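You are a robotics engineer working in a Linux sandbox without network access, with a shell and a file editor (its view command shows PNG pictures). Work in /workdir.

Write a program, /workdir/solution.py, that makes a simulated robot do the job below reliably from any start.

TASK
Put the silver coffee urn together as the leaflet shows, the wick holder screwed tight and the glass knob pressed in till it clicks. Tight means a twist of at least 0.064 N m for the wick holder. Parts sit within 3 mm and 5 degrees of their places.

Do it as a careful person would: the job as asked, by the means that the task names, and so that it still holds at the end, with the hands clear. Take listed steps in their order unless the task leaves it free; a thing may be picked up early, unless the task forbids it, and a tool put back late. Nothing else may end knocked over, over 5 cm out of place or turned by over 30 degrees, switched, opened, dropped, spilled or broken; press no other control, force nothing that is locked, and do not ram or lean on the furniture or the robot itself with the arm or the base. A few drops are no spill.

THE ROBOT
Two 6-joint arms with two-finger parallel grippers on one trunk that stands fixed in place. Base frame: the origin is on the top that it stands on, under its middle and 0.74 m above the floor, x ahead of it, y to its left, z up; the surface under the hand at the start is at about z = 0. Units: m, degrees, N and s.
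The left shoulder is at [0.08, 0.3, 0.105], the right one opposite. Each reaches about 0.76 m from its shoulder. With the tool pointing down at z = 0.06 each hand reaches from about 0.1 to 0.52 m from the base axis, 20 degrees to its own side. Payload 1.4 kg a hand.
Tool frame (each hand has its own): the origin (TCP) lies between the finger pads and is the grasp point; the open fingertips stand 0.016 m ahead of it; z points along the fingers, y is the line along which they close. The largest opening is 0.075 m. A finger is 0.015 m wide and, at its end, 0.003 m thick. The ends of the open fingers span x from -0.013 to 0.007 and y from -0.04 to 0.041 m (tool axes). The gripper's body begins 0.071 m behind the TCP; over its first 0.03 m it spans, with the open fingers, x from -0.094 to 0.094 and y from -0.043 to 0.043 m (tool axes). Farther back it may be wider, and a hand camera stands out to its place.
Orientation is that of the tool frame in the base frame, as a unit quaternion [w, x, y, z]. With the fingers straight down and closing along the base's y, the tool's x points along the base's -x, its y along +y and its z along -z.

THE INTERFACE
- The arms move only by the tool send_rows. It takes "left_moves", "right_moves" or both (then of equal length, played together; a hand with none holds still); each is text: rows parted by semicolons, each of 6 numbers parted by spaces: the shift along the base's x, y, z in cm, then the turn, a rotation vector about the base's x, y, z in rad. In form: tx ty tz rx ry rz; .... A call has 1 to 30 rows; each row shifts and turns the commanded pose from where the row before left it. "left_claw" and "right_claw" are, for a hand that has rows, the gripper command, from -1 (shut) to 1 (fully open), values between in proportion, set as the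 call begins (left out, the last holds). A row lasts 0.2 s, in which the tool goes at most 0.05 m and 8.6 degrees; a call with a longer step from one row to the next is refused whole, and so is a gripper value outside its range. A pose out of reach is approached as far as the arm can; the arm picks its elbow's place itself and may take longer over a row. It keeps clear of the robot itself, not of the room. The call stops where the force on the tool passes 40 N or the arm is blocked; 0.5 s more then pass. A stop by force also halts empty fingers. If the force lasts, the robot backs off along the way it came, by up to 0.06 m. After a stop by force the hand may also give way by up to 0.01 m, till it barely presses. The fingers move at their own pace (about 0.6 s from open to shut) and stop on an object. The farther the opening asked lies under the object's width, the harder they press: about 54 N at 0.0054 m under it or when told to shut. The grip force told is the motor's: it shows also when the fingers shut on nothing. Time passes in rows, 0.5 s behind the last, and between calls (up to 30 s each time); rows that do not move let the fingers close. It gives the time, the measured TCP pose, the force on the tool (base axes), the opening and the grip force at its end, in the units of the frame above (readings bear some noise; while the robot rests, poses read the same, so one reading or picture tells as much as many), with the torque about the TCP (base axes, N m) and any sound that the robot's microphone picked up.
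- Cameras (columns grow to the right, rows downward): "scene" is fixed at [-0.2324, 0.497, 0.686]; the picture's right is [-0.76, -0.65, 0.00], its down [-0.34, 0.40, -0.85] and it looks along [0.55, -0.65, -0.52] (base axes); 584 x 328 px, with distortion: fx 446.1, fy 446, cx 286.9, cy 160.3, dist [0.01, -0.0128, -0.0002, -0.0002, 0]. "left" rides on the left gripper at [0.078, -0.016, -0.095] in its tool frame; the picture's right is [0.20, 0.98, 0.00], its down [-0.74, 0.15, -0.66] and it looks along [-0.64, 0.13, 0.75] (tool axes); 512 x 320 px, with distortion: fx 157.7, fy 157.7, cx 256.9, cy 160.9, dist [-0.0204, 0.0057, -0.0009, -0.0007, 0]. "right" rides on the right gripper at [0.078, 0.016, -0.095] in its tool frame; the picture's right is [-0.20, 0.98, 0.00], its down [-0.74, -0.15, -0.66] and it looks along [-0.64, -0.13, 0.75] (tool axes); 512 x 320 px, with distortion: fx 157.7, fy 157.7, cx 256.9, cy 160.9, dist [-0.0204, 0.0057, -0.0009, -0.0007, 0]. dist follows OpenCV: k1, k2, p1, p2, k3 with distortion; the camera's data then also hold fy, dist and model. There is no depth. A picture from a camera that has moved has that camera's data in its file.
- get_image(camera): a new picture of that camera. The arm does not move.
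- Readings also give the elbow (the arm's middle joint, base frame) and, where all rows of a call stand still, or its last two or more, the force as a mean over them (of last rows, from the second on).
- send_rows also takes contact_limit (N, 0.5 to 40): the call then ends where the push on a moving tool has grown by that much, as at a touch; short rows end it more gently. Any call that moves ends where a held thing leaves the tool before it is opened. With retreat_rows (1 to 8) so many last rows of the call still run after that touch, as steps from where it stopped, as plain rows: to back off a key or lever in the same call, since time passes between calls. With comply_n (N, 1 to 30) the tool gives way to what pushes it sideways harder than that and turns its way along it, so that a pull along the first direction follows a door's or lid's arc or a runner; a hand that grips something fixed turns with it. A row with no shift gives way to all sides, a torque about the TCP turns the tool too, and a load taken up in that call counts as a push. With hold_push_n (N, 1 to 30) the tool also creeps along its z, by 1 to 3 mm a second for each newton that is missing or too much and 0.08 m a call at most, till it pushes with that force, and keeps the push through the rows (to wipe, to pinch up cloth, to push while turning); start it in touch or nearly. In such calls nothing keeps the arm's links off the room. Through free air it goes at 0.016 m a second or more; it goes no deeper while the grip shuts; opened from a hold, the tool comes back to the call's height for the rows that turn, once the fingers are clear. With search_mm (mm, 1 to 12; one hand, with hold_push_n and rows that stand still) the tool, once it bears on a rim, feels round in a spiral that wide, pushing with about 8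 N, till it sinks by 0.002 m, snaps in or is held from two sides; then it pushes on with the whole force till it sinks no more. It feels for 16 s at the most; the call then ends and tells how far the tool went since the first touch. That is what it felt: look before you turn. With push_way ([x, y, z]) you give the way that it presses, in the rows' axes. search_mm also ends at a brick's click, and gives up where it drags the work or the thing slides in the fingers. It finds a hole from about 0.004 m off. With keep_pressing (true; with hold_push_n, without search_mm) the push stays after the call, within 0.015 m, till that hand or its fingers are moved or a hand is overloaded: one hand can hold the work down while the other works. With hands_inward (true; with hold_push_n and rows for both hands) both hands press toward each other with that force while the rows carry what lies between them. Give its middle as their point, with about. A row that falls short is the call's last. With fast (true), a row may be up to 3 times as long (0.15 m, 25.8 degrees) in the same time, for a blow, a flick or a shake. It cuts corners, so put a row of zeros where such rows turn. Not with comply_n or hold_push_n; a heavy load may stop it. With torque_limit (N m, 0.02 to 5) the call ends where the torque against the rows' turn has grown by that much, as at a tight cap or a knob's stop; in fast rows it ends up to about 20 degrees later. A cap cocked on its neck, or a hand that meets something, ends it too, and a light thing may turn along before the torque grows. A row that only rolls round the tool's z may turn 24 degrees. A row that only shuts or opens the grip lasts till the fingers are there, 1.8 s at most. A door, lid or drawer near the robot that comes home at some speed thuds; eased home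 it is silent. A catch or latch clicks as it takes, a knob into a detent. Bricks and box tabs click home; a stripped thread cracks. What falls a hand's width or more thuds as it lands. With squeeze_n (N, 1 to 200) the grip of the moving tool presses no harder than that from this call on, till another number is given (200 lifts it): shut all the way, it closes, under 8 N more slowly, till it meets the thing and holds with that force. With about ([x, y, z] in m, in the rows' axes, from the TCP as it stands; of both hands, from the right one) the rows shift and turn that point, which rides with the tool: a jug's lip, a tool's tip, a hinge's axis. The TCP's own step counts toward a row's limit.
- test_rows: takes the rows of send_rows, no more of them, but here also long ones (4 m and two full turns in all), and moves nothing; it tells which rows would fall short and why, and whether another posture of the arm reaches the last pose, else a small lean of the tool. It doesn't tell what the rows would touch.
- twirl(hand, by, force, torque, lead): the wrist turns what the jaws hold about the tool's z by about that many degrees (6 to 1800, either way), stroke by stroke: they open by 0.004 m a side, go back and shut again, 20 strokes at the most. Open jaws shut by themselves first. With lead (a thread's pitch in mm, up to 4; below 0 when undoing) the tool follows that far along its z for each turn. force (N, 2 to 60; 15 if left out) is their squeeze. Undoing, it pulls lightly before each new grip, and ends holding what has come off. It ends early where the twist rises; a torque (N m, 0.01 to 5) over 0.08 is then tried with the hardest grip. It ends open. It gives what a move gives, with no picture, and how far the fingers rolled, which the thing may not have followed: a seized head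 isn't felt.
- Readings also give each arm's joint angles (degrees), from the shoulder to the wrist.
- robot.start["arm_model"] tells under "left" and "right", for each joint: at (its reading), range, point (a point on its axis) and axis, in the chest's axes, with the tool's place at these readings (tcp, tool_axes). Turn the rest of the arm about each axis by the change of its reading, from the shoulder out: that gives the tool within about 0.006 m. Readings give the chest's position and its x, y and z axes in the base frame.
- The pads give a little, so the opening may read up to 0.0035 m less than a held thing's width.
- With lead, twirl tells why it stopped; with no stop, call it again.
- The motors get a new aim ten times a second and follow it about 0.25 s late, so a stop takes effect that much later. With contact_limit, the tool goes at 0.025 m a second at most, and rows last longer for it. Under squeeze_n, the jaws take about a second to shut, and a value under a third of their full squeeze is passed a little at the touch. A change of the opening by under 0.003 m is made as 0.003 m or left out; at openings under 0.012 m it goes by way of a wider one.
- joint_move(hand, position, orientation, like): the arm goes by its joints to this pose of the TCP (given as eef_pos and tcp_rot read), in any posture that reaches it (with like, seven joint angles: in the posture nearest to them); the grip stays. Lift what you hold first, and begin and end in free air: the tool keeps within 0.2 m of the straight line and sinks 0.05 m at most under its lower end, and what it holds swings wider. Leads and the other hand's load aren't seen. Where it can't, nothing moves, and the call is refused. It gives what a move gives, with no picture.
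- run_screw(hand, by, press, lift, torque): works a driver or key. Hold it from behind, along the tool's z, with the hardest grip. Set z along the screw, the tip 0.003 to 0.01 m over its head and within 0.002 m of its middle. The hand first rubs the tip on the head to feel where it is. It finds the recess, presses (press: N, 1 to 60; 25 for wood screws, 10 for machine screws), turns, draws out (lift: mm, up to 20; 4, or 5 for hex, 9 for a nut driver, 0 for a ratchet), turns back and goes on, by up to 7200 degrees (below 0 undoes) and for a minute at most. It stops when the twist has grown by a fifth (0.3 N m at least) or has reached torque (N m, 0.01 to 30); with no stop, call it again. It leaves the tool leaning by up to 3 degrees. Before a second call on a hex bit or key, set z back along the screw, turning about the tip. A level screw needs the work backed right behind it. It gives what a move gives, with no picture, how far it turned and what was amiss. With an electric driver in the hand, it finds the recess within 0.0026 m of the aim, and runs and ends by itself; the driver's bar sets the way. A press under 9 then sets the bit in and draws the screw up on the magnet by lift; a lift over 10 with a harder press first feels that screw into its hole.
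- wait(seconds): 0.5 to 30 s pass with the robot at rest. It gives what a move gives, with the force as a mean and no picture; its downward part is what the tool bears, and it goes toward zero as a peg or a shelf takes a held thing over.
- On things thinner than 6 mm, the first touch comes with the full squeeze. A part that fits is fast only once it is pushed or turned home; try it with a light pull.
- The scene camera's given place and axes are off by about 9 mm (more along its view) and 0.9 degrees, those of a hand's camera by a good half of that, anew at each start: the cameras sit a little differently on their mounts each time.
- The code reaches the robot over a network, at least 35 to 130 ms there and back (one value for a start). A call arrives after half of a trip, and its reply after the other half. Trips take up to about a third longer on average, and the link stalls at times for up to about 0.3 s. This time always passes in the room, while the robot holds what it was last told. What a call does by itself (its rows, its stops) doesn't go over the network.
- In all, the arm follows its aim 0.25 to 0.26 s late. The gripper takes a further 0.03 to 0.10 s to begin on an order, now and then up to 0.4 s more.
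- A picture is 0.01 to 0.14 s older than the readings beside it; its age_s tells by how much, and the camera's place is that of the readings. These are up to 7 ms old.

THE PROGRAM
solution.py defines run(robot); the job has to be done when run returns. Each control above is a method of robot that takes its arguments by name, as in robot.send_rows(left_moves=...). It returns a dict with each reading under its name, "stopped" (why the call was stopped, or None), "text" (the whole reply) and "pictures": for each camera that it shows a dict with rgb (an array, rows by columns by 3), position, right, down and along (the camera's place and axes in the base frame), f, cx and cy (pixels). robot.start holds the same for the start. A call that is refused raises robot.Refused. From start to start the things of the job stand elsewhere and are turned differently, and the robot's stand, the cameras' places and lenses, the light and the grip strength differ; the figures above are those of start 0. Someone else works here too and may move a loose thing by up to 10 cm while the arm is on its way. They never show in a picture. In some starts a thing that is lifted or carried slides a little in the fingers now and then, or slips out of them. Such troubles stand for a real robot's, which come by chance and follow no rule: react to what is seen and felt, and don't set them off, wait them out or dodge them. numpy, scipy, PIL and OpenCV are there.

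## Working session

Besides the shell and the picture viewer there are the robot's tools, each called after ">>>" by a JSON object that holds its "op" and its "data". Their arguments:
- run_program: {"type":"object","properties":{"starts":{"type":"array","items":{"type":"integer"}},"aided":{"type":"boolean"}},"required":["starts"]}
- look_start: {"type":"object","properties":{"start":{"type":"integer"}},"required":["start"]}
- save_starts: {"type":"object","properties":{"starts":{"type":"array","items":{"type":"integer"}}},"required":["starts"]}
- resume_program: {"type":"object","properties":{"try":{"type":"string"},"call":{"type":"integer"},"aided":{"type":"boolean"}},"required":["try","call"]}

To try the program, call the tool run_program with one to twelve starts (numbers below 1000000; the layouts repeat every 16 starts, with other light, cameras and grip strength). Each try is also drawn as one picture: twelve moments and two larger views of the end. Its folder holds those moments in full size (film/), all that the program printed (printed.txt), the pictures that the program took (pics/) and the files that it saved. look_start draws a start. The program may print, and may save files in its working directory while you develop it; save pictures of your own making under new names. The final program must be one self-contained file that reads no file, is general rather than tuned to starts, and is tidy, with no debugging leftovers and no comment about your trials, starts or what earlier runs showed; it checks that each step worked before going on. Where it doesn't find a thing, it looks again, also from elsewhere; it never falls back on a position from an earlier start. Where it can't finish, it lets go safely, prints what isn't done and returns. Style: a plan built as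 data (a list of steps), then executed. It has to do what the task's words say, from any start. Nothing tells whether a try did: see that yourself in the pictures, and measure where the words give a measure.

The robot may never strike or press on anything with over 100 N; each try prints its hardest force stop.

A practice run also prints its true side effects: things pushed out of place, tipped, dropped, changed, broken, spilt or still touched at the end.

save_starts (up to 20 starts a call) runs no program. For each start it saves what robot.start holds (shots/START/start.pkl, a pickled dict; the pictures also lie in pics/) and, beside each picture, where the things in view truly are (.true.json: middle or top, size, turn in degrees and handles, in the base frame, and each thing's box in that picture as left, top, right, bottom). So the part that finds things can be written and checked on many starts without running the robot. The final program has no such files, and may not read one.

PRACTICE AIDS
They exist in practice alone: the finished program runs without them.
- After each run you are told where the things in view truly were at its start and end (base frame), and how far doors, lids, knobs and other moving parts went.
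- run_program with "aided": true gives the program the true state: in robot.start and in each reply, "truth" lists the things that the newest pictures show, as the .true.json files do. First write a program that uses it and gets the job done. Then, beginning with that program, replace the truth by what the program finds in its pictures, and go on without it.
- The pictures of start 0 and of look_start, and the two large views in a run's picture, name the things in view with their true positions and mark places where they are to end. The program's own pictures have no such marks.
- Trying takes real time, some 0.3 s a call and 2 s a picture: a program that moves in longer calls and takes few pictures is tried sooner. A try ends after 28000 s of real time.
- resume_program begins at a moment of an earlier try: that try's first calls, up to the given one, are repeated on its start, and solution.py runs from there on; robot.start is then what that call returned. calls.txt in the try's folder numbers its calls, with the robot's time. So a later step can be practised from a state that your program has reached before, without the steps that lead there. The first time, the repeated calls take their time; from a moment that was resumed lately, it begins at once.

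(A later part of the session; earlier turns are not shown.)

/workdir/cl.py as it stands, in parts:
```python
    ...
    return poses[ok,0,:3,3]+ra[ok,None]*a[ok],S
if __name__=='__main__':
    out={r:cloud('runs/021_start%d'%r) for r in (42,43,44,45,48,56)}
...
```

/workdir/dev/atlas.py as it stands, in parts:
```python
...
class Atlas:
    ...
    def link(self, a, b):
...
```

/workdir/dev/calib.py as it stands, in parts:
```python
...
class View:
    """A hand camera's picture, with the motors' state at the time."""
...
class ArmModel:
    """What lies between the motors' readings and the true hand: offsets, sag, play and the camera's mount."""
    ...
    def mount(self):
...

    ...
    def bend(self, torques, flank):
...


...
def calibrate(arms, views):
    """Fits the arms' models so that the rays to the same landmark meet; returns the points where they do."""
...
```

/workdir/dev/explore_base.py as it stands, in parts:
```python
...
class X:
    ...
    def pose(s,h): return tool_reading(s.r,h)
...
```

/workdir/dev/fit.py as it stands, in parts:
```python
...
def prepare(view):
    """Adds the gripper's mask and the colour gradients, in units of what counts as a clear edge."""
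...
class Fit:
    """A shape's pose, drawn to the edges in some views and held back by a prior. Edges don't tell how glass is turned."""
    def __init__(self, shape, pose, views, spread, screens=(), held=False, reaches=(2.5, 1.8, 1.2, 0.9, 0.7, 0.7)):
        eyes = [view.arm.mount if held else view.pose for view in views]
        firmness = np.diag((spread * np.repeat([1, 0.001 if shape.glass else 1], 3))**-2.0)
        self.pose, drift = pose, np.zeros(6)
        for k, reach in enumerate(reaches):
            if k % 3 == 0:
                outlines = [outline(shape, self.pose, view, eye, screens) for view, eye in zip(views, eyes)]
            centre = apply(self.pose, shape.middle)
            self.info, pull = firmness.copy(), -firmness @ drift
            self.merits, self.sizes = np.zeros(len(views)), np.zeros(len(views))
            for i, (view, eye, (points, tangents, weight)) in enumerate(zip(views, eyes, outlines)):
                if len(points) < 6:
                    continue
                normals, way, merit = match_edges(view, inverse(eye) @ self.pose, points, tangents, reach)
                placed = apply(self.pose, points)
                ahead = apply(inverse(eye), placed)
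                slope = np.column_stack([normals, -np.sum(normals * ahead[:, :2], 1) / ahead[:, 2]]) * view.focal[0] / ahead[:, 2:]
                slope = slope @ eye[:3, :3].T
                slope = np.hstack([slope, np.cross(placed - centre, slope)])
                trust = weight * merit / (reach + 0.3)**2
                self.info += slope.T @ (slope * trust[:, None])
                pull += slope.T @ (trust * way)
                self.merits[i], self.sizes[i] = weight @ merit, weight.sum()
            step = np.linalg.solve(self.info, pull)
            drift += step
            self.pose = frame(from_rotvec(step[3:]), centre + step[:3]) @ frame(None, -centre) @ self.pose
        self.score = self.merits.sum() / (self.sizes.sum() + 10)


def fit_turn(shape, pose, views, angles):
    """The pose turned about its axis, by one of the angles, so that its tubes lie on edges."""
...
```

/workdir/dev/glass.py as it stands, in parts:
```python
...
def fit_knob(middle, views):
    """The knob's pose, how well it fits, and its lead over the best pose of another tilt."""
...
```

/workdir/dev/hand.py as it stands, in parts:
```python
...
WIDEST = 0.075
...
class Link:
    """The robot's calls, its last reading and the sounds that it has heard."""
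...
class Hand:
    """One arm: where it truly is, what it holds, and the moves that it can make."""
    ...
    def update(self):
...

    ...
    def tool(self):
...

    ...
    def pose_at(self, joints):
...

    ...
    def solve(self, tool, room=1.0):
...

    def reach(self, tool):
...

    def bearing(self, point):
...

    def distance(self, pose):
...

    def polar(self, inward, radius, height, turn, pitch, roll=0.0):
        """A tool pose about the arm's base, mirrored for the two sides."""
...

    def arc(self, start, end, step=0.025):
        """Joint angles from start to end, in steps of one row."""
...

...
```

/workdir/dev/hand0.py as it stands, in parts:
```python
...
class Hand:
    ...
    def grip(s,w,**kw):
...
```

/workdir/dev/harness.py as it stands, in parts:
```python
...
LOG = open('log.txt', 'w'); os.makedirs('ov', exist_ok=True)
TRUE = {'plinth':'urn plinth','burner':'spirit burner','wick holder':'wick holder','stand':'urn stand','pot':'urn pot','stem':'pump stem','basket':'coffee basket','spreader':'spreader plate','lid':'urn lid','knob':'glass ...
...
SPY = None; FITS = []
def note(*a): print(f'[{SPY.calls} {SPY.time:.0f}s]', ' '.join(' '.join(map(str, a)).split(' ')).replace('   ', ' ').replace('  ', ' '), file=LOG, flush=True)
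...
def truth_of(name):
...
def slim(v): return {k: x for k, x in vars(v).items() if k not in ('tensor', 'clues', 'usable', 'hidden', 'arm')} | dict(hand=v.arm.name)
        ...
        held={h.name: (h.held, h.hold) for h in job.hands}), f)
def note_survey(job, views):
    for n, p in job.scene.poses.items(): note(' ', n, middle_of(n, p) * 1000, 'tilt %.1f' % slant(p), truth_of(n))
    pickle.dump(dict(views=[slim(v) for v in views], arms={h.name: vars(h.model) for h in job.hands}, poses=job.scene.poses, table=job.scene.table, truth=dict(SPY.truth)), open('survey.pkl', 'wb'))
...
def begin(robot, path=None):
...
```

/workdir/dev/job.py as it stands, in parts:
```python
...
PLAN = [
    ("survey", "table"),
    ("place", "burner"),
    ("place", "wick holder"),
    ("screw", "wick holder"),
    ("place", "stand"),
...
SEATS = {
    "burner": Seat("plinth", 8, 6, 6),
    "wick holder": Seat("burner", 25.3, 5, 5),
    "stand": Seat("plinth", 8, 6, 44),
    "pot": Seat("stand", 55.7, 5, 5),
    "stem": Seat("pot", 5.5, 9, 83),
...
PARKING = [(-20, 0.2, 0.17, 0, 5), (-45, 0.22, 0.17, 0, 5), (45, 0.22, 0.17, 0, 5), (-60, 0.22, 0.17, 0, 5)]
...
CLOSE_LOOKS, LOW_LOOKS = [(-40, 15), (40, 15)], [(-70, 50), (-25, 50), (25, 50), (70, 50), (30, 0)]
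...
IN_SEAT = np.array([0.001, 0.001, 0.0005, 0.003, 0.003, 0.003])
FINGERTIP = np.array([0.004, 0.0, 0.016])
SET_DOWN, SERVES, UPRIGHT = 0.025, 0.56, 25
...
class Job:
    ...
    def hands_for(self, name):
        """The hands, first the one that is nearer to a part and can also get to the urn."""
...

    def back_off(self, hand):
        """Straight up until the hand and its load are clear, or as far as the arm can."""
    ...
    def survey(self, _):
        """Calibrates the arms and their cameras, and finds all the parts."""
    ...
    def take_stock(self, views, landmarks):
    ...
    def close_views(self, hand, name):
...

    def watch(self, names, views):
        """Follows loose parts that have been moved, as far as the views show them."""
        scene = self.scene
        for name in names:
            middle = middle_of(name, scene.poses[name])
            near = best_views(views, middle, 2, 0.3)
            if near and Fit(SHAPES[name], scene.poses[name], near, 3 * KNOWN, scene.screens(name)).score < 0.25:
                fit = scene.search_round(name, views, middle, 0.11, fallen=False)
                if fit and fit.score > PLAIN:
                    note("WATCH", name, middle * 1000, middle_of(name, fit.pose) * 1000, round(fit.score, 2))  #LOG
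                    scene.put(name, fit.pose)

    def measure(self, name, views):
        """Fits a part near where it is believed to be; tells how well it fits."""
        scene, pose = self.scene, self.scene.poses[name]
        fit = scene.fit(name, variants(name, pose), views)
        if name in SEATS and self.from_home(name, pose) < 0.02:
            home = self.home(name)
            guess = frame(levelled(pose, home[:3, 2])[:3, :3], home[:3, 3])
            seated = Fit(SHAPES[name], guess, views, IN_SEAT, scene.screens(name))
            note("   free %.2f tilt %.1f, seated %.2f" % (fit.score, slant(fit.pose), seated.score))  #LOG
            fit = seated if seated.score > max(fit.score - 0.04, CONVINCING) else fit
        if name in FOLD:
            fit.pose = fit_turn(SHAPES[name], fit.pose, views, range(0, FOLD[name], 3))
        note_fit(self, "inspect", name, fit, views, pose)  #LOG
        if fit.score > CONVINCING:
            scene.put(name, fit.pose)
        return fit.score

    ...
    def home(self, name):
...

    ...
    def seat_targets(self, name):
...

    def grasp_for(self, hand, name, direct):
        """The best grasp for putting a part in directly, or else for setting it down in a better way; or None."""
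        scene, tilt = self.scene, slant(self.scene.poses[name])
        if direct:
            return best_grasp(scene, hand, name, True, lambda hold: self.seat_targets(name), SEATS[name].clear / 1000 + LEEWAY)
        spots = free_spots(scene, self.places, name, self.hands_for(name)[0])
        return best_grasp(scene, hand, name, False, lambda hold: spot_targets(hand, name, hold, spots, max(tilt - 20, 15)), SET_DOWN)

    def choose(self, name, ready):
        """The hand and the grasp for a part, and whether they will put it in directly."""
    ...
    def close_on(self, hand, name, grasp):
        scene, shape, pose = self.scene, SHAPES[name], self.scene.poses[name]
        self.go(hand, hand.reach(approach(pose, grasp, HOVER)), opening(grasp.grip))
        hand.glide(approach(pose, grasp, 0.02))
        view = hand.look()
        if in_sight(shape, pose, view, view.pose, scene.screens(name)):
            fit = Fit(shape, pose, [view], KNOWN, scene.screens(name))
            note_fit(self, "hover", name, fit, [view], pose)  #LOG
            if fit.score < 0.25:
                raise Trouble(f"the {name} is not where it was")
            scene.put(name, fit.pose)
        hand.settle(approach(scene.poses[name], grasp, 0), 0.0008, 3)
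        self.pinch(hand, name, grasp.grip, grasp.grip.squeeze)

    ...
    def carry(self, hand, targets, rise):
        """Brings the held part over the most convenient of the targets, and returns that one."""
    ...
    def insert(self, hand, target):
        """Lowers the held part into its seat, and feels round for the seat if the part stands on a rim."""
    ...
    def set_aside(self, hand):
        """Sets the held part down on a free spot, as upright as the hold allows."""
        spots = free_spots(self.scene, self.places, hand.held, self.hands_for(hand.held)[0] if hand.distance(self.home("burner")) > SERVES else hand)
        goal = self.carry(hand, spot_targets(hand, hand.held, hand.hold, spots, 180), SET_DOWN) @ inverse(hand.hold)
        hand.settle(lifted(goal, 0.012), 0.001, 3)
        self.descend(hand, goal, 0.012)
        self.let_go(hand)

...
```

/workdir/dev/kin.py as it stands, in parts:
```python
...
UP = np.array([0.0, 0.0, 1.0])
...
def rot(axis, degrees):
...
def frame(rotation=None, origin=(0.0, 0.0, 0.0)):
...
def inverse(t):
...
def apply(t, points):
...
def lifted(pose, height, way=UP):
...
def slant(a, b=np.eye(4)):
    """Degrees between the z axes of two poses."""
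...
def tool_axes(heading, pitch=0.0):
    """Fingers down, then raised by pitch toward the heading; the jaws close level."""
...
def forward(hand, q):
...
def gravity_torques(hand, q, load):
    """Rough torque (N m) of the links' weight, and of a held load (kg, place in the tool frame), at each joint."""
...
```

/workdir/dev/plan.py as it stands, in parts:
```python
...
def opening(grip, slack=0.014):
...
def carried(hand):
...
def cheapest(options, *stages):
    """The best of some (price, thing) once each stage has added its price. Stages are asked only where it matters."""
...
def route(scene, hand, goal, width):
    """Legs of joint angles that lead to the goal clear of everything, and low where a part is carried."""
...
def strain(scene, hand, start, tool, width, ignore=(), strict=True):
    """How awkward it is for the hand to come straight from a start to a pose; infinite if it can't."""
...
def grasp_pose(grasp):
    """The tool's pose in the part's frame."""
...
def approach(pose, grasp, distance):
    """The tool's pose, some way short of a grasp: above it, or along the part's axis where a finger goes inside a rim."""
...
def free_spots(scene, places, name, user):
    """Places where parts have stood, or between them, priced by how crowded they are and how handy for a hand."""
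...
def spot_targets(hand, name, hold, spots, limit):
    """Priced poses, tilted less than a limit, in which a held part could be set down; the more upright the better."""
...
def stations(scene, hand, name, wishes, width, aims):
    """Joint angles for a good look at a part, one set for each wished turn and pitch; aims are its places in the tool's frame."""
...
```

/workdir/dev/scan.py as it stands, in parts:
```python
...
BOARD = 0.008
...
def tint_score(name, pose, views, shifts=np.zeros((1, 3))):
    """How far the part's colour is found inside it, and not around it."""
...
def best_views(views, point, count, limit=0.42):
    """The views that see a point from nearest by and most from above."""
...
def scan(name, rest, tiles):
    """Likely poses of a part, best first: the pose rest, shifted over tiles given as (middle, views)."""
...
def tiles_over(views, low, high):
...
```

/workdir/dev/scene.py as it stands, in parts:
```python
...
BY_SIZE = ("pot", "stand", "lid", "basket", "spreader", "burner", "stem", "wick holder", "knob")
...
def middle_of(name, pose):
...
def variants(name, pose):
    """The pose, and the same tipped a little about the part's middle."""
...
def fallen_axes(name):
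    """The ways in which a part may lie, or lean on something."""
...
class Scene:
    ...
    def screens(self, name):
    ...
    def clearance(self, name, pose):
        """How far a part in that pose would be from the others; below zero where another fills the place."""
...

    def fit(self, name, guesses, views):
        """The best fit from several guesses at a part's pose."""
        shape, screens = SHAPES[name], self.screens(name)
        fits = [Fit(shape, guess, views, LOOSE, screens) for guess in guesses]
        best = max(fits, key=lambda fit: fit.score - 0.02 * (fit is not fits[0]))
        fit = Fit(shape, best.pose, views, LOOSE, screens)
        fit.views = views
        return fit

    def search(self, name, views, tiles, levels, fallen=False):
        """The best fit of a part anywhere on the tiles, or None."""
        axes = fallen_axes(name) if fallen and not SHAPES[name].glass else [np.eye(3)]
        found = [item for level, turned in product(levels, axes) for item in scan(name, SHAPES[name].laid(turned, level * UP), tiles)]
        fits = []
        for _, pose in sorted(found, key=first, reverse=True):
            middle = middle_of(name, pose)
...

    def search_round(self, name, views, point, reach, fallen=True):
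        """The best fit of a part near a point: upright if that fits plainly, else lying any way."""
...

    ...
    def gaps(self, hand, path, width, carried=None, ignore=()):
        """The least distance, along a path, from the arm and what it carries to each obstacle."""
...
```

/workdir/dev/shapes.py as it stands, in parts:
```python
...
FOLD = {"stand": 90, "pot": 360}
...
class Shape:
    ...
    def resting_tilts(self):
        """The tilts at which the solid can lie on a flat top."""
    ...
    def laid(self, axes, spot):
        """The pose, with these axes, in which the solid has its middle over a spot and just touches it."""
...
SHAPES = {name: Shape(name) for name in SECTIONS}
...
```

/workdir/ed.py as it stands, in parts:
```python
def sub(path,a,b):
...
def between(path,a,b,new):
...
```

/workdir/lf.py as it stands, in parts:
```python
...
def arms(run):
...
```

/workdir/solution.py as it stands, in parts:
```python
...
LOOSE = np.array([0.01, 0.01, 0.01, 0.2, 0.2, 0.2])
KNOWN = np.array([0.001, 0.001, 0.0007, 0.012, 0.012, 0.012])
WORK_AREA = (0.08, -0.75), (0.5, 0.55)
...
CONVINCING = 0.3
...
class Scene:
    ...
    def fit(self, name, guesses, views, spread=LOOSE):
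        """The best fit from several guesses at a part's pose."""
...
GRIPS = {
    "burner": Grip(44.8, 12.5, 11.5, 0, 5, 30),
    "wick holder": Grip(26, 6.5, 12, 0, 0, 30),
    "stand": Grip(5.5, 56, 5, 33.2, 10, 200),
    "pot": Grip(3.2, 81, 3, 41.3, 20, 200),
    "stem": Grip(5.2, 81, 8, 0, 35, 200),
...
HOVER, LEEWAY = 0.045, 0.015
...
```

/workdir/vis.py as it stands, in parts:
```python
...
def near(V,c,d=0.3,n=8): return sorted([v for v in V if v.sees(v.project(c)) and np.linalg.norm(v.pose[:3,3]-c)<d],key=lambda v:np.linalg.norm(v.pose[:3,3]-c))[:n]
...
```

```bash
            raise Trouble(f"the fingers have missed the {name}")
        motors = hand.motors.copy()
        for force in range(4, 38, 3):
            hand.send([motors + hand.leaning(motors, force - less) for less in (1.5, 0)])
            note("N", force); note_gap(hand, goal)  #LOG
            if self.link.clicked:
                return print(f"the {name} has clicked in at about {force} N")
            if np.linalg.norm(pose_gap(hand.tool, goal)[:2]) > 0.006:
                break
        raise Trouble(f"the {name} doesn't click")

    def leave(self, _):
        for hand in self.hands:
            self.park(hand)

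    # -- troubles

    def note_fall(self, hand):
        """Guesses where a part that has slipped out is: in its seat if it was over it, else under the hand."""
        name, pose = hand.held, hand.tool @ hand.hold
        spot = np.r_[middle_of(name, pose)[:2], self.scene.table + BOARD]
        if np.linalg.norm((spot - self.home(name)[:3, 3])[:2]) < 0.025:
            self.scene.put(name, frame(levelled(pose)[:3, :3], self.home(name)[:3, 3]))
        else:
            self.scene.put(name, SHAPES[name].laid((levelled(pose) if slant(pose) < 45 else pose)[:3, :3], spot))
        hand.held, hand.trim = None, np.zeros(6)

    def free_hands(self):
        """Gets the hands out of whatever they are in; what one still holds is set down."""
        for hand in self.hands:
            if hand.held and not hand.holds:
                self.note_fall(hand)
            if self.scene.gaps(hand, [hand.joints], hand.width, carried(hand)).min() < LEEWAY:
                hand.ease()
                if not hand.held and hand.width > 0.002:
                    hand.jaws(hand.width + 0.008)
                self.back_off(hand)
            if hand.held:
                self.doubt = True
                self.set_aside(hand)

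    def review(self):
        """Looks whether the urn is still where and as it was left."""
        before = middle_of("plinth", self.scene.poses["plinth"])
        self.locate("plinth")
        self.shift(self.built[1:], middle_of("plinth", self.scene.poses["plinth"]) - before)
        if self.built[-1] not in ("plinth", "wick holder"):
            self.place(self.built[-1])

    def perform(self, action, name):
        """Tries a step, and tries it again after a trouble; tells whether it is done."""
        for self.attempt in range(ATTEMPTS):
            try:
                if self.attempt:
                    self.free_hands()
                if self.doubt:
                    self.doubt = False
                    self.review()
                getattr(self, action)(name)
                return True
            except Trouble as trouble:
                print(f"{action} the {name}: {trouble}")
                note("TROUBLE", action, name, trouble); peek(name); checkpoint(self, "trouble")  #LOG
        return False

    def give_up(self, steps):
        try:
            self.free_hands()
            self.leave("urn")
        except Trouble as trouble:
            print(trouble)
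        print("not done:", ", ".join(f"{action} the {name}" for action, name in steps))


def run(robot):
    job = Job(robot)
    for k, step in enumerate(PLAN):
        if not job.perform(*step):
            return job.give_up(PLAN[k:])
    print("the urn is put together")
EOF
python3 - <<'EOF'
from ed import *
sub('hand','''        self.reading = self.listen(self.robot.send_rows(**order))
''','''        try:
            self.reading = self.listen(self.robot.send_rows(**order))
        except self.robot.Refused as refusal:
            raise Trouble(f"a move is refused: {refusal}") from refusal
''')
sub('hand','''    def listen(self, reply):''','''    @property
    def clicked(self):
        return "snap" in self.sounds or "click" in self.sounds

    def listen(self, reply):''')
sub('hand','''    def polar(self''','''    def distance(self, pose):
        return np.linalg.norm((pose[:3, 3] - arm_base(self.name))[:2])

    def polar(self''')
EOF
cat sim.py ed.py lf.py; ls runs | head -60 | tr '\n' ' '
```

```text
"""offline stand-in: a Job from a checkpoint with an oracle that allows all"""
import sys,pickle,os; os.makedirs('/tmp/simcwd',exist_ok=True); sys.path.insert(0,'/workdir/dev'); here=os.getcwd(); os.chdir('/tmp/simcwd')
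import harness; from harness import *
import scene as _sc, job as _jb, hand as _hd, plan as _pl
os.chdir(here)
def _note(*a): print('   ',*a)
for m in (_sc,_jb,_hd,_pl): m.note=_note
class Fake:
    Refused=RuntimeError; start={}
    def test_rows(s,**k): return {'text':'every row is in reach'}
def load(path):
    r=Fake(); r.start={'left_grip_width':.04,'right_grip_width':.04}
    return begin(r,path)[0]
def sub(path,a,b):
    path='/workdir/dev/'+path+'.py'; s=open(path).read(); assert s.count(a)==1,(path,s.count(a),a); open(path,'w').write(s.replace(a,b))
def between(path,a,b,new):
    path='/workdir/dev/'+path+'.py'; s=open(path).read(); assert s.count(a)==1,(path,s.count(a),a); i=s.index(a); j=s.index(b,i+1) if b else len(s); open(path,'w').write(s[:i]+new+s[j:])
"""load fits.pkl / survey.pkl as Views"""
import sys,pickle,glob; sys.path.insert(0,'dev')
import scene as _s, builtins
from plan import *
import scene, scan, fit as fitm
scene.note=lambda *a:None
np.set_printoptions(precision=1,suppress=True,linewidth=200,legacy='1.25')
def arms(run):
    S=pickle.load(open(run+'/survey.pkl','rb')); A={}
    for n,m in S['arms'].items():
        a=ArmModel.__new__(ArmModel); vars(a).update(m); A[n]=a
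    return A,S
def mk(d,A):
    v=View.__new__(View); vars(v).update(d); v.arm=A[d['hand']]; return prepare(v)
def fits(run,name=None,tag=None,cal=None):
    A,_=arms(cal or run); out=[]
    with open(run+'/fits.pkl','rb') as f:
        while True:
            try: r=pickle.load(f)
            except EOFError: break
            if (name is None or r['name']==name) and (tag is None or r['tag'] in tag):
                r['views']=[mk(d,A) for d in r['views']]; r['run']=run; out.append(r)
    return out
def crop(v,img,c,h,size=192,interp=cv2.INTER_CUBIC):
    p=v.pixels(c); s=size/(2*h)
    A=np.array([[-s,0,size/2+s*p[0]],[0,-s,size/2+s*p[1]]])
    return cv2.warpAffine(img,A,(size,size),flags=interp),A
002_start3 003_start3 004_start3 004_start6 005_start3 006_start3 007_start16 007_start21 007_start22 007_start28 008_start17 008_start23 008_start25 008_start26 008_start29 008_start30 009_start3 010_start3 011_start3 012_start3 013_start3 014_start3 015_start3 016_start3 017_start3 018_start3 019_start32 019_start37 019_start38 019_start41 020_start3 020_start32 021_start42 021_start43 021_start44 021_start45 021_start46 021_start47 021_start48 021_start49 021_start50 021_start52 021_start55 021_start56 
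```

```bash
cd /workdir && python3 - <<'EOF'
from ed import *
sub('job','''        spots = free_spots(scene, self.places, name, self.hands_for(name)[0])
''','''        spots = self.spots_for(hand, name)
''')
sub('job','''        spots = free_spots(self.scene, self.places, hand.held, self.hands_for(hand.held)[0] if hand.distance(self.home("burner")) > SERVES else hand)
        goal = self.carry(hand, spot_targets(hand, hand.held, hand.hold, spots, 180), SET_DOWN) @ inverse(hand.hold)
''','''        targets = spot_targets(hand, hand.held, hand.hold, self.spots_for(hand, hand.held), 180)
        goal = self.carry(hand, targets, SET_DOWN) @ inverse(hand.hold)
''')
sub('job','''    def grasp_for(self''','''    def spots_for(self, hand, name):
        user = hand if hand.distance(self.scene.poses["plinth"]) < SERVES else self.hands_for("plinth")[0]
        return free_spots(self.scene, self.places, name, user)

    def grasp_for(self''')
sub('harness','''def note_survey(''','''def note_knob(job, views, pose, score, lead):
    if SPY.truth: SPY.get_image(camera='scene')
    note('KNOB tilt %.0f bearing %.0f score %.3f lead %.3f' % (slant(pose), np.degrees(np.arctan2(pose[1, 2], pose[0, 2])), score, lead), middle_of('knob', pose) * 1000, 'dist', np.array([np.linalg.norm(v.pose[:3, 3] - middle_of('knob', pose)) for v in views]) * 1000, truth_of('knob'))
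    with open('fits.pkl', 'ab') as f: pickle.dump(dict(call=SPY.calls, tag='study', name='knob', pose=pose, before=job.scene.poses['knob'], views=[slim(v) for v in views], poses=dict(job.scene.poses), truth=dict(SPY.truth), table=job.scene.table), f)
def note_survey(''')
EOF
cat > sim.py <<'EOF'
"""offline stand-in: a Job from a survey or checkpoint with an oracle that allows all"""
import sys,pickle,os,time; os.makedirs('/tmp/simcwd',exist_ok=True); sys.path.insert(0,'/workdir/dev'); here=os.getcwd(); os.chdir('/tmp/simcwd')
import harness; from harness import *
import scene as _sc, job as _jb, hand as _hd, plan as _pl
os.chdir(here)
QUIET=[False]
def _note(*a):
    if not QUIET[0]: print('   ',*a)
for m in (_sc,_jb,_hd,_pl):
    m.note=_note
    for k in ('note_fit','note_seat','note_gap','note_knob'): setattr(m,k,lambda *a:None)
class Fake:
    Refused=RuntimeError; start={}; tests=0
    def test_rows(s,**k): Fake.tests+=1; return {'text':'every row is in reach'}
def load(path):
    r=Fake(); r.start={'left_grip_width':.04,'right_grip_width':.04}
    return begin(r,path)[0]
def mkview(d,A):
    v=View.__new__(View); vars(v).update(d); v.arm=A[d['hand']]; return prepare(v)
def bare(arms):
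    job=Job.__new__(Job); job.link=Link.__new__(Link); job.link.robot=Fake(); job.link.reading={'left_grip_width':.04,'right_grip_width':.04}; job.link.sounds=''; job.link.hands={}
    for n,m in arms.items():
        h=job.link.hands[n]=Hand.__new__(Hand); h.link,h.name=job.link,n; h.model=ArmModel.__new__(ArmModel); vars(h.model).update(m)
        h.flank,h.trim,h.held,h.hold,h.grip=np.zeros(6),np.zeros(6),None,None,None
        teleport(h,h.solve(h.polar(*PARKING[0])))
    job.hands=list(job.link.hands.values()); job.built=['plinth']; job.busy,job.attempt,job.doubt,job.turned=job.hands[0],0,False,0
    return job
def teleport(h,q,width=None):
    h.motors=q-h.model.bend(gravity_torques(h.name,q,h.load),0); h.aim=h.motors.copy(); h.command=forward(h.name,h.motors)
    if width is not None: h.link.reading[h.name+'_grip_width']=width
def surveyed(run,fresh=False):
    S=pickle.load(open(run+'/survey.pkl','rb')); job=bare(S['arms']); cache='/tmp/stock_'+os.path.basename(run)+'.pkl'
    if fresh or not os.path.exists(cache):
        views=[mkview(d,{h.name:h.model for h in job.hands}) for d in S['views']]
        job.take_stock(views,calibrate([h.model for h in job.hands],views))
        pickle.dump((job.scene,job.places),open(cache,'wb'))
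    job.scene,job.places=pickle.load(open(cache,'rb'))
    return job,S
EOF
cat > s1.py <<'EOF'
from sim import *
import glob
QUIET[0]=True
print(SHAPES['knob'].resting_tilts(), {n:SHAPES[n].resting_tilts() for n in BY_SIZE}, {n:len(fallen_axes(n)) for n in BY_SIZE})
runs=sorted(glob.glob('runs/019_*')+glob.glob('runs/021_*'))
for run in runs[int(sys.argv[1])::2]:
    t=time.time(); job,S=surveyed(run,True)
    err={n:(middle_of(n,p)-S['truth'][TRUE[n]]['centre'])*1000 for n,p in job.scene.poses.items() if TRUE[n] in S['truth']}
    print(run,'%.0fs'%(time.time()-t),'missing',[n for n in BY_SIZE if n not in job.scene.poses],'places',len(job.places),'worst',[(n,e) for n,e in err.items() if np.linalg.norm(e)>16],flush=True)
EOF
(python3 s1.py 0 > /tmp/a0.txt 2>&1 & python3 s1.py 1 > /tmp/a1.txt 2>&1; wait); cat /tmp/a0.txt /tmp/a1.txt | cut -c1-420
```

```text
[0, 54, 90, 126, 180] {'pot': [0, 40, 71, 88, 94, 180], 'stand': [0, 103, 180], 'lid': [0, 139, 180], 'basket': [0, 89, 180], 'spreader': [0, 158, 180], 'burner': [0, 90, 144, 180], 'stem': [2, 100], 'wick holder': [0, 89, 131], 'knob': [0, 54, 90, 126, 180]} {'pot': 259, 'stand': 121, 'lid': 86, 'basket': 74, 'spreader': 53, 'burner': 72, 'stem': 103, 'wick holder': 48, 'knob': 70}
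runs/019_start32 30s missing [] places 7 worst [('lid', array([14.6, 10.4, -2.1])), ('spreader', array([18.3,  4.8, -0.7])), ('stem', array([20.7, 11. ,  0.1])), ('knob', array([19.8,  5.4, -6.8]))]
runs/019_start38 27s missing [] places 8 worst [('pot', array([  7.9, -14.4,  -6.3]))]
runs/021_start42 29s missing [] places 9 worst [('pot', array([ 13.6, -11.9,  -6.4])), ('lid', array([14.4,  4.8, -5.5])), ('spreader', array([15.1,  3.8, -4.1])), ('stem', array([16.9,  4.1, -4.9])), ('knob', array([16.3,  0.8, -7.8]))]
runs/021_start44 27s missing [] places 7 worst []
runs/021_start46 29s missing [] places 7 worst [('pot', array([ -3.5, -20.8,  -2. ]))]
runs/021_start48 29s missing [] places 7 worst [('lid', array([14.1, 10.4, -1.9])), ('spreader', array([17.9,  5.2, -0.4])), ('stem', array([20.5,  9.5,  0.3])), ('knob', array([18.6,  6.5, -6.6]))]
runs/021_start50 28s missing [] places 8 worst []
runs/021_start55 28s missing [] places 8 worst [('pot', array([  1.8, -18.6,  -4.1]))]
[0, 54, 90, 126, 180] {'pot': [0, 40, 71, 88, 94, 180], 'stand': [0, 103, 180], 'lid': [0, 139, 180], 'basket': [0, 89, 180], 'spreader': [0, 158, 180], 'burner': [0, 90, 144, 180], 'stem': [2, 100], 'wick holder': [0, 89, 131], 'knob': [0, 54, 90, 126, 180]} {'pot': 259, 'stand': 121, 'lid': 86, 'basket': 74, 'spreader': 53, 'burner': 72, 'stem': 103, 'wick holder': 48, 'knob': 70}
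runs/019_start37 28s missing [] places 7 worst [('pot', array([  4.9, -14.6,  -4.9]))]
runs/019_start41 28s missing [] places 6 worst [('pot', array([-12. , -13.2,  -5.1]))]
runs/021_start43 28s missing [] places 8 worst [('pot', array([-13.2, -13. ,  -2.3]))]
runs/021_start45 27s missing [] places 8 worst []
runs/021_start47 30s missing [] places 8 worst [('pot', array([  4.3, -19.7,  -4.4]))]
runs/021_start49 28s missing [] places 8 worst [('pot', array([ -0.1, -22.3,  -2.7]))]
runs/021_start52 29s missing [] places 7 worst []
runs/021_start56 27s missing ['knob'] places 7 worst [('pot', array([  0.6, -16.1,  -3.4]))]
```

```bash
cd /workdir && grep -n "search knob\|  knob" runs/021_start56/log.txt | head -5 | cut -c1-250; cat > s2.py <<'EOF'
from sim import *
run='runs/021_start56'
job,S=surveyed(run); sc=job.scene
views=[mkview(d,{h.name:h.model for h in job.hands}) for d in S['views']]
tiles=tiles_over(views,*WORK_AREA)
print(S['truth']['glass knob']['centre'], sc.table)
for lv in ([sc.table+BOARD],[sc.table],[sc.table+BOARD,sc.table]):
    sc.search('knob',views,tiles,lv)
    for l in lv: print([(round(s,3),(p[:3,3]*1000).round().tolist()) for s,p in scan('knob',SHAPES['knob'].laid(np.eye(3),l*UP),tiles)[:5]])
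EOF
python3 s2.py | cut -c1-300
```

```text
11:[76 72s] search knob [0.31, 0.18, 0.36, 0.12, 0.27] 0.34 [ 241.7 -145.2 7.1] 23.1
21:[76 72s]  knob [ 236.5 -144.3 19.6] tilt 23.1 true@76 [ 239. -145. 22.] yaw -32.0 tilt 0
[0.239, -0.145, 0.022] -0.001867082015936991
    search knob False [0.29, 0.18, 0.31, 0.11, 0.27] 0.28 [ 237.3 -144.8    7.8] 0.0
[(0.144, [203.0, -238.0, 6.0]), (0.131, [238.0, -145.0, 6.0]), (0.093, [360.0, -208.0, 6.0]), (0.084, [295.0, -70.0, 6.0]), (0.084, [205.0, -550.0, 6.0])]
    search knob False [0.26, 0.31, 0.2, 0.28, 0.14] 0.27 [ 236.8 -143.     3.6] 0.0
[(0.148, [200.0, -238.0, -2.0]), (0.116, [240.0, -145.0, -2.0]), (0.114, [355.0, -210.0, -2.0]), (0.093, [465.0, -438.0, -2.0]), (0.089, [355.0, -243.0, -2.0])]
    search knob False [0.29, 0.26, 0.31, 0.2, 0.18] 0.28 [ 237.3 -144.8    7.8] 0.0
[(0.144, [203.0, -238.0, 6.0]), (0.131, [238.0, -145.0, 6.0]), (0.093, [360.0, -208.0, 6.0]), (0.084, [295.0, -70.0, 6.0]), (0.084, [205.0, -550.0, 6.0])]
[(0.148, [200.0, -238.0, -2.0]), (0.116, [240.0, -145.0, -2.0]), (0.114, [355.0, -210.0, -2.0]), (0.093, [465.0, -438.0, -2.0]), (0.089, [355.0, -243.0, -2.0])]
```

```bash
cd /workdir && cat > s2.py <<'EOF'
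from sim import *
import glob
runs=sorted(glob.glob('runs/019_*')+glob.glob('runs/021_*'))
for run in runs[int(sys.argv[1])::2]:
    job,S=surveyed(run); sc=job.scene; name='knob'
    views=[mkview(d,{h.name:h.model for h in job.hands}) for d in S['views']]
    tiles=tiles_over(views,*WORK_AREA); true=np.array(S['truth']['glass knob']['centre']); out=[]
    found=[i for l in (sc.table+BOARD,sc.table) for i in scan(name,SHAPES[name].laid(np.eye(3),l*UP),tiles)]
    for s,pose in sorted(found,key=first,reverse=True):
        m=middle_of(name,pose); near=best_views(views,m,5,0.5)
        if near and sc.clearance(name,pose)>-0.005:
            f=sc.fit(name,[pose],near); _,sil,lead=fit_knob(middle_of(name,f.pose),near[:3])
            out.append('%s s%.2f e%.2f t%.2f k%.2f'%('*' if np.linalg.norm(m-true)<0.028 else ' ',s,f.score,tint_score(name,f.pose,near)[0],sil))
        if len(out)==4: break
    print(run[-2:],' |'.join(out),flush=True)
EOF
(python3 s2.py 0 > /tmp/a0.txt 2>&1 & python3 s2.py 1 > /tmp/a1.txt 2>&1; wait); cat /tmp/a0.txt /tmp/a1.txt | cut -c1-420
```

```text
32 * s0.30 e0.34 t0.92 k0.98 |* s0.28 e0.33 t0.91 k0.98 |* s0.14 e0.33 t0.92 k0.98 |  s0.07 e0.25 t0.29 k0.45
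38 * s0.44 e0.58 t0.84 k0.96 |* s0.32 e0.58 t0.84 k0.96 |  s0.10 e0.24 t0.44 k0.48 |  s0.10 e0.25 t0.40 k0.62
42 * s0.35 e0.46 t0.81 k0.94 |* s0.31 e0.43 t0.80 k0.93 |  s0.12 e0.16 t0.50 k0.24 |  s0.10 e0.21 t0.39 k0.45
44 * s0.28 e0.50 t0.79 k0.59 |* s0.25 e0.51 t0.79 k0.59 |  s0.11 e0.37 t0.34 k0.73 |  s0.10 e0.37 t0.34 k0.73
46 * s0.29 e0.43 t0.95 k0.98 |* s0.28 e0.43 t0.95 k0.98 |* s0.22 e0.32 t0.94 k0.97 |* s0.13 e0.43 t0.95 k0.97
48 * s0.32 e0.36 t0.90 k0.97 |* s0.29 e0.36 t0.90 k0.97 |* s0.15 e0.36 t0.90 k0.97 |  s0.09 e0.04 t0.32 k0.43
50 * s0.25 e0.43 t0.94 k0.96 |* s0.22 e0.45 t0.94 k0.96 |  s0.10 e0.15 t0.48 k0.47 |  s0.10 e0.25 t0.48 k0.61
55 * s0.27 e0.40 t0.95 k0.92 |* s0.26 e0.37 t0.95 k0.92 |  s0.11 e0.36 t0.36 k0.71 |  s0.10 e0.37 t0.36 k0.71
37 * s0.24 e0.39 t0.93 k0.86 |* s0.20 e0.36 t0.93 k0.86 |  s0.10 e0.32 t0.36 k0.74 |  s0.10 e0.31 t0.36 k0.74
41 * s0.19 e0.40 t0.92 k0.86 |* s0.17 e0.41 t0.92 k0.86 |  s0.13 e0.30 t0.36 k0.73 |  s0.10 e0.32 t0.36 k0.72
43 * s0.27 e0.43 t0.95 k0.96 |* s0.27 e0.37 t0.95 k0.97 |  s0.12 e0.18 t0.45 k0.63 |  s0.10 e0.19 t0.44 k0.61
45 * s0.24 e0.34 t0.95 k0.95 |* s0.22 e0.33 t0.95 k0.95 |* s0.17 e0.35 t0.95 k0.95 |* s0.16 e0.34 t0.95 k0.95
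47 * s0.36 e0.37 t0.92 k0.96 |* s0.35 e0.37 t0.92 k0.96 |  s0.12 e0.26 t0.36 k0.78 |  s0.12 e0.29 t0.36 k0.78
49 * s0.32 e0.42 t0.89 k0.96 |* s0.29 e0.42 t0.88 k0.96 |  s0.12 e0.34 t0.36 k0.71 |  s0.10 e0.28 t0.44 k0.54
52 * s0.32 e0.38 t0.95 k0.88 |* s0.29 e0.39 t0.95 k0.88 |  s0.12 e0.39 t0.34 k0.77 |  s0.12 e0.35 t0.35 k0.77
56 * s0.13 e0.29 t0.91 k0.98 |* s0.12 e0.26 t0.91 k0.88 |  s0.09 e0.31 t0.36 k0.68 |  s0.09 e0.20 t0.43 k0.50
```

```bash
cd /workdir && grep -h "knob" runs/017_start3/log.txt runs/018_start3/log.txt runs/020_start3/log.txt runs/020_start32/log.txt | cut -c1-170 | head -24; grep -h "^.\{0,16\}trial" runs/021_*/log.txt | awk '{print $6}' | sort -n | awk '{a[NR]=$1} END{print a[1],a[3],a[8],a[int(NR/2)],a[NR]}'
```

```text
[78 72s] search knob [0.46, 0.33, 0.46, 0.28, 0.17] 0.46 [ 319.1 -162.1    7. ] 11.5
[78 72s]   knob [ 319.  -159.5   19.7] tilt 11.5 true@78 [ 328. -161.   22.] yaw 34.0 tilt 0
[423 849s] inspect knob score 0.52 [50. 45.] at [ 317.7 -160.9    8.4] tilt 3.7 moved [-1.4  1.2  1.5] [8.  1.5 0. ] true@423 [ 328. -161.   22.] yaw 34.0 tilt 0
[423 849s] grasp knob right 3.05 [ 27.5  -2.6 129.2  32.3   5.3  17.8] pitch 25.0
[426 856s] hover knob score 0.50 [50.] at [ 318.  -161.     8.3] tilt 3.6 moved [ 0.2 -0.1 -0.1] [ 0.1 -0.1  0. ] true@426 [ 328. -161.   22.] yaw 34.0 tilt 0
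[430 867s] weigh knob (0.005, [0.04, 0.03, -0.05, 0.03, -0.06, -0.2], [0.0, 1.9, 2.1, 2.9, -0.2, -0.1])
[431 867s] held knob score 0.30 [30.] at [ 5.2 -0.1 23.8] tilt 156.1 moved [-0.2 -0.1 -0. ] [ 0.1 -1.1 -0. ] 
[431 867s] placing knob 1.36 [63.7 27.5 54.1 74.6  0.3  0.9]
[436 878s] held knob score 0.43 [43.] at [ 5.6  0.3 23.9] tilt 156.8 moved [0.4 0.4 0.1] [-0.1 -0.6  0. ] 
[438 881s] held knob score 0.42 [42.] at [ 5.8 -0.4 23.9] tilt 156.3 moved [ 0.2 -0.6 -0. ] [ 0.3  0.5 -0.1] 
[438 881s] CHECKPOINT knob brought
[448 914s] LEFT knob [0. 0. 0.] 0.4
[455 922s] inspect knob score 0.56 [43. 58.] at [253.1  94.3 173.8] tilt 5.9 moved [-0.3  0.1 -1.9] [-2.8  5.6 -1. ] true@455 [262.  94. 187.] yaw 52.0 tilt 0
[455 922s] SEAT knob on lid [-0.2 -0.1 27.2] tilt 5.1 true@455 [262.  94. 187.] yaw 52.0 tilt 0 | true@455 [262.  94. 162.] yaw -66.0 tilt 0
[455 922s] CHECKPOINT knob
[448 914s] LEFT knob [0. 0. 0.] 0.6
    job.release(hand, step); job.inspect(hand, 'knob', hand.width); note_seat(job, step)
0.10 0.10 0.13 0.34 0.62
```

```bash
cd /workdir && python3 - <<'EOF'
from ed import *
between('scene','    def fit(self, name, guesses','    def search(','''    def refit(self, name, pose, views, spread):
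        """A fit of a part among the others. Glass has faint edges, so its tint counts too."""
        fit = Fit(SHAPES[name], pose, views, spread, self.screens(name))
        if SHAPES[name].glass:
            fit.score *= max(1, 1.5 * tint_score(name, fit.pose, views)[0])
        return fit

    def fit(self, name, guesses, views):
        """The best fit from several guesses at a part's pose."""
        fits = [self.refit(name, guess, views, LOOSE) for guess in guesses]
        best = max(fits, key=lambda fit: fit.score - 0.02 * (fit is not fits[0]))
        return self.refit(name, best.pose, views, LOOSE)

''')
between('scene','        fits = []\n        for _, pose in sorted(found','    def search_round(','''        trials = []
        for _, pose in sorted(found, key=first, reverse=True):
            middle = middle_of(name, pose)
            nearest = best_views(views, middle, 5, 0.5)
            refuted = any(np.linalg.norm((middle - place)[:2]) < 0.015 for place in self.refuted[name])
            if nearest and not refuted and self.clearance(name, pose) > -0.005:
                fit = self.fit(name, [pose], nearest)
                belief = min(1.0, 2 * tint_score(name, fit.pose, nearest)[0])
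                trials.append((belief * fit.score, belief, [fit.pose] + variants(name, pose)[1:], nearest))
            if len(trials) == (15 if fallen else 5):
                break
        if not trials:
            return None
        _, belief, guesses, nearest = max(trials, key=first)
        fit = self.fit(name, guesses, nearest)
        fit.score *= belief
        note("search", name, fallen, [round(trial[0], 2) for trial in trials], round(belief, 2), round(fit.score, 2), fit.pose[:3, 3] * 1000, round(slant(fit.pose), 1))  #LOG
        if name in FOLD:
            fit.pose = fit_turn(SHAPES[name], fit.pose, best_views(views, middle_of(name, fit.pose), 10, 0.5), range(0, FOLD[name], 3))
        return fit if fit.score > CONVINCING else None

''')
sub('fit','''        self.pose, drift = pose, np.zeros(6)''','''        self.pose, drift = pose, np.zeros(6)''')
sub('job','''Fit(SHAPES[name], scene.poses[name], near, 3 * KNOWN, scene.screens(name)).score''','''scene.refit(name, scene.poses[name], near, 3 * KNOWN).score''')
sub('job','''Fit(SHAPES[name], guess, views, IN_SEAT, scene.screens(name))''','''scene.refit(name, guess, views, IN_SEAT)''')
sub('job','''Fit(shape, pose, [view], KNOWN, scene.screens(name))''','''scene.refit(name, pose, [view], KNOWN)''')
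EOF
sed -i 's/^QUIET\[0\]=True/LOGS=[]; import scene as sc_; sc_.note=lambda *a: LOGS.append(a)/; s/^print(SHAPES.*//' s1.py; sed -i "s/,'worst',\[.*\],flush/,[(a[1][:4],a[4],a[5]) for a in LOGS if a[4]<1 or a[5]<0.45],LOGS.clear(),flush/" s1.py
(python3 s1.py 0 > /tmp/a0.txt 2>&1 & python3 s1.py 1 > /tmp/a1.txt 2>&1; wait); cat /tmp/a0.txt /tmp/a1.txt | cut -c1-300
```

```text
runs/019_start32 29s missing [] places 7 [] None
runs/019_start38 27s missing [] places 8 [] None
runs/021_start42 29s missing [] places 9 [] None
runs/021_start44 29s missing [] places 7 [] None
runs/021_start46 28s missing [] places 7 [] None
runs/021_start48 28s missing [] places 7 [] None
runs/021_start50 29s missing [] places 8 [] None
runs/021_start55 27s missing [] places 8 [] None
runs/019_start37 27s missing [] places 7 [] None
runs/019_start41 28s missing [] places 6 [] None
runs/021_start43 29s missing [] places 8 [] None
runs/021_start45 28s missing [] places 8 [] None
runs/021_start47 28s missing [] places 8 [] None
runs/021_start49 27s missing [] places 8 [] None
runs/021_start52 26s missing [] places 7 [] None
runs/021_start56 27s missing [] places 8 [('knob', 1.0, 0.39)] None
```

```bash
cd /workdir && cat > s3.py <<'EOF'
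"""plan the whole job offline, with teleporting arms"""
from sim import *
import glob
QUIET[0]=True
def go(job,hand,q,width=None):
    legs=route(job.scene,hand,q,max(width or 0,hand.width)); top=max([hand.pose_at(j)[2,3] for a,b in zip([hand.joints]+legs,legs) for j in hand.arc(a,b)])
    teleport(hand,q,width); job.legs.append((len(legs),top))
def steer(hand,goal): teleport(hand,hand.reach(goal))
Job.go=go; Hand.steer=steer; Hand.look=lambda h:None; Job.watch=lambda *a:None
def take(job,hand,name,grasp):
    pose=job.scene.poses[name]; job.go(hand,hand.reach(approach(pose,grasp,HOVER)),opening(grasp.grip)); teleport(hand,hand.reach(approach(pose,grasp,0)),grasp.grip.span/1000)
    hand.grip=grasp.grip; hand.held,hand.hold=name,inverse(grasp_pose(grasp)); job.scene.poses.pop(name); job.back_off(hand)
def drop(job,hand,target):
    teleport(hand,hand.reach(target@inverse(hand.hold)),opening(hand.grip,.009)); job.scene.put(hand.held,target); hand.held=None; job.back_off(hand)
def settle(name,pose):
    t=slant(pose); tilts=np.array(SHAPES[name].resting_tilts()); r=tilts[np.abs(tilts-t).argmin()]
    if t<20: r=0
    b=np.degrees(np.arctan2(pose[1,2],pose[0,2])); ax=rot('z',b)@rot('y',r-t)@rot('z',-b)@pose[:3,:3]
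    low=apply(pose,SHAPES[name].skin)[:,2].min()
    return SHAPES[name].laid(ax,np.r_[middle_of(name,pose)[:2],low])
def do(job,name,verbose=False):
    out=name[:4]; hand=None
    for k in range(6):
        looker=hand or min(job.hands_for(name),key=lambda h:h.distance(job.scene.poses[name])>SERVES); job.close_views(looker,name)
        if name=='knob':
            aims=[looker.model.mount[:3,3]+d*rot('y',-20)[:,2] for d in (.06,.07,.085,.1,.13,.16)]
            st=stations(job.scene,looker,name,LOW_LOOKS,WIDEST,np.array(aims)); out+=str([int(1000*np.linalg.norm((looker.pose_at(q)@looker.model.mount)[:3,3]-middle_of(name,job.scene.poses[name]))) for q in st])
            for q in st: job.go(looker,q,WIDEST)
        hand,grasp,direct=job.choose(name,slant(job.scene.poses[name])<UPRIGHT)
        if hand is not looker: out+=' swap'; continue
        take(job,hand,name,grasp); out+=' %s%d'%(hand.name[0],grasp.pitch)+('' if grasp.grip is GRIPS[name][0] else 's')
        if direct:
            target=job.carry(hand,job.seat_targets(name),SEATS[name].clear/1000+LEEWAY); out+='(%d,%d)'%(job.legs[-1][0],job.legs[-1][1]*1000)
            drop(job,hand,target); job.built.append(name); job.close_views(hand,name); return out
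        target=job.carry(hand,spot_targets(hand,name,hand.hold,job.spots_for(hand,name),180),SET_DOWN); out+='>%d'%slant(target); drop(job,hand,target); job.scene.put(name,settle(name,target))
    return out+' STUCK'
if __name__=='__main__':
  runs=sorted(glob.glob('runs/019_*')+glob.glob('runs/021_*'))
  for run in runs[int(sys.argv[1])::2]:
    job,S=surveyed(run); job.legs=[]; t=time.time(); Fake.tests=0; out=[]
    for a,name in PLAN:
        try:
            if a=='place': out.append(do(job,name))
            if a=='press':
                hand=job.busy; top=apply(job.goal(name),SHAPES[name].height*UP)
                options=[((p/20)**2,frame(tool_axes(hand.bearing(top),p),top)@frame(None,-FINGERTIP)) for p in range(10,60,5)]
                out.append('press %d'%(180-slant(cheapest(options,lambda tool:strain(job.scene,hand,lifted(tool,SET_DOWN),tool,0.0,[name]))[1])))
        except Trouble as e: out.append('!!'+str(e)); break
    print(run[-2:],'%.0fs'%(time.time()-t),Fake.tests,'vias',sum(l[0]-1 for l in job.legs),' | '.join(out),flush=True)
EOF
(python3 s3.py 0 > /tmp/a0.txt 2>&1 & python3 s3.py 1 > /tmp/a1.txt 2>&1; wait); cat /tmp/a0.txt /tmp/a1.txt | cut -c1-400
```

```text
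32 45s 540 vias 19 burn r0(1,55) | wick r0(2,70) | stan r10(3,187) | pot r20(2,165) | stem r35(2,254) | bask r20(2,206) | spre r15(2,203) | lid r25(2,227) | knob[137, 63, 63, 63, 63] r25(2,217) | press 25
38 61s 521 vias 15 burn l0(1,53) | wick l0(2,65) | stan l10(3,185) | pot l20(2,162) | stem r35(2,254) | bask r25(2,199) | spre r0>0 r0>0 r0>0 r0>0 r0>0 r0>0 STUCK | lid r25(2,207) | knob[167, 134, 103, 103, 88] r25(2,213) | press 30
42 41s 494 vias 14 burn r0(1,48) | wick r0(1,67) | stan r10(3,148) | pot r20(1,163) | stem r35(2,250) | bask r25(3,203) | spre r20(2,190) | lid r25(2,215) | knob[88, 103, 103, 63, 137] r25(2,214) | press 30
44 51s 552 vias 16 burn l0(1,54) | wick l0(2,69) | stan l10(3,178) | pot l20(2,165) | stem r35(2,251) | bask r20(2,202) | spre r20(1,193) | lid r25(2,219) | knob[167, 167, 137, 137, 167] r-15>0[166, 88, 73, 63, 63] r25(2,216) | press 30
46 35s 367 vias 14 burn l0(1,62) | wick l0(2,70) | stan l10(2,131) | pot l20(2,174) | stem r30(1,262) | bask r25(2,212) | spre r20(2,194) | lid r25(2,212) | knob[88, 86, 63, 63, 137] r25(2,222) | press 30
48 44s 527 vias 17 burn r0(1,55) | wick r0(2,69) | stan r10(3,179) | pot r20(2,165) | stem r35(2,263) | bask r20(2,205) | spre r15(2,203) | lid r25(2,211) | knob[137, 63, 63, 63, 63] r25(2,217) | press 25
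50 39s 499 vias 15 burn l0(1,55) | wick l0(1,72) | stan l10(2,138) | pot l20(2,165) | stem r35(2,254) | bask r20(2,203) | spre r15(2,192) | lid r20(2,219) | knob[63, 63, 63, 63, 107] r20(2,217) | press 25
55 62s 501 vias 20 burn l0(1,73) | wick l0(1,68) | stan l10(3,178) | pot l20(2,165) | stem r35(2,256) | bask r25(2,201) | spre r0>0 r0>0 r0>0 r0>0 r0>0 r0>0 STUCK | lid r25(2,209) | knob[137, 63, 63, 86, 71] r30(2,214) | press 30
37 43s 574 vias 18 burn l0(1,72) | wick l0(1,68) | stan l10(3,130) | pot l20(2,164) | stem r35(2,250) | bask r20(2,201) | spre r20(2,192) | lid r25(2,209) | knob[107, 63, 63, 63, 73] r25(2,215) | press 30
41 25s 221 vias 3 burn l0(1,54) | wick l0(2,68) | !!the left arm has no clear way
43 45s 552 vias 16 burn l0(1,61) | wick l0(1,71) | stan l10(2,151) | pot l20(2,167) | stem r35(2,270) | bask r20(2,204) | spre r15(2,202) | lid r20(2,220) | knob[63, 63, 63, 63, 137] r20(2,218) | press 25
45 53s 582 vias 19 burn l0(1,68) | wick l0(1,69) | stan l10(3,187) | pot l20(2,167) | stem r35(2,253) | bask r25(2,210) | spre r-10>0 r20(2,193) | lid r25(2,211) | knob[88, 103, 86, 63, 137] r25(2,217) | press 30
47 44s 448 vias 17 burn l0(1,54) | wick l-5(1,67) | stan l10(3,187) | pot l20(2,164) | stem r35(2,250) | bask r25(2,205) | spre r20(1,197) | lid r25(2,209) | knob[103, 103, 132, 89, 167] r25(2,214) | press 30
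49 25s 243 vias 3 burn l0(1,63) | wick l0(1,68) | !!the left arm has no clear way
52 73s 489 vias 26 burn l0(1,56) | wick l0(1,68) | stan l10(2,135) | pot l20(2,165) | stem r35(2,251) | bask r25(2,201) | spre r0>0 r0>0 r0>0 r0>0 r0>0 r0>0 STUCK | lid r25(2,210) | knob[63, 63, 63, 63, 137] r25(2,217) | press 30
56 33s 413 vias 10 burn l0(1,51) | wick l0(1,69) | stan l10(2,129) | pot l20(2,174) | stem r30(1,253) | bask r20(2,203) | spre r20(2,193) | lid r25(2,211) | knob[63, 63, 63, 63, 137] r25(2,220) | press 25
```

```bash
cd /workdir && cat > s4.py <<'EOF'
from s3 import *
job,S=surveyed('runs/021_start49'); job.legs=[]
for n in ('burner','wick holder'): do(job,n)
import plan
old=plan.route
def spy(scene,hand,goal,width):
    try: return old(scene,hand,goal,width)
    except Trouble:
        print(hand.held,hand.joints,goal,hand.tool[:3,3]*1000,hand.pose_at(goal)[:3,3]*1000); print(['own','base','pole','floor','leaf']+list(scene.poses))
        for q in (hand.joints,goal): print(scene.gaps(hand,[q],width,carried(hand))*1000)
        print(scene.gaps(hand,hand.arc(hand.joints,goal),width,carried(hand))*1000); print({n:p[:3,3]*1000 for n,p in scene.poses.items()}); raise
import s3; s3.route=spy
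try: do(job,'stand')
except Trouble: pass
EOF
python3 s4.py | cut -c1-600
```

```text
stand [ 58.7 -18.6 129.4  60.3  -4.    1.4] [-34.3  16.   85.7  68.3  -0.1   0.9] [162.5 449.6  82.6] [340.7 108.  124.7]
['own', 'base', 'pole', 'floor', 'leaf', 'plinth', 'pot', 'lid', 'basket', 'spreader', 'stem', 'knob', 'burner', 'wick holder']
[45.  35.3 60.  15.8 60.  60.  60.  60.  60.  60.  60.  60.  60.  60. ]
[60.  60.  60.  59.  60.  52.1 60.  60.  60.  60.  60.  60.  47.2 39.2]
[51.6 43.1 60.  19.8 60.  52.1 -4.7 60.  60.  60.  60.  60.  29.8 13.8]
{'plinth': array([323.7,  79.1,  -3. ]), 'pot': array([359.1, 313.9,   6. ]), 'lid': array([347.7, -92.1,   6.1]), 'basket': array([250.9, -58.2,   6.1]), 'spreader': array([ 286.2, -257.4,    6.1]), 'stem': array([ 386.2, -180.9,    7. ]), 'knob': array([ 194.5, -243.6,    7.5]), 'burner': array([324. ,  79.3,   5. ]), 'wick holder': array([324. ,  79.3,  30.3])}
```

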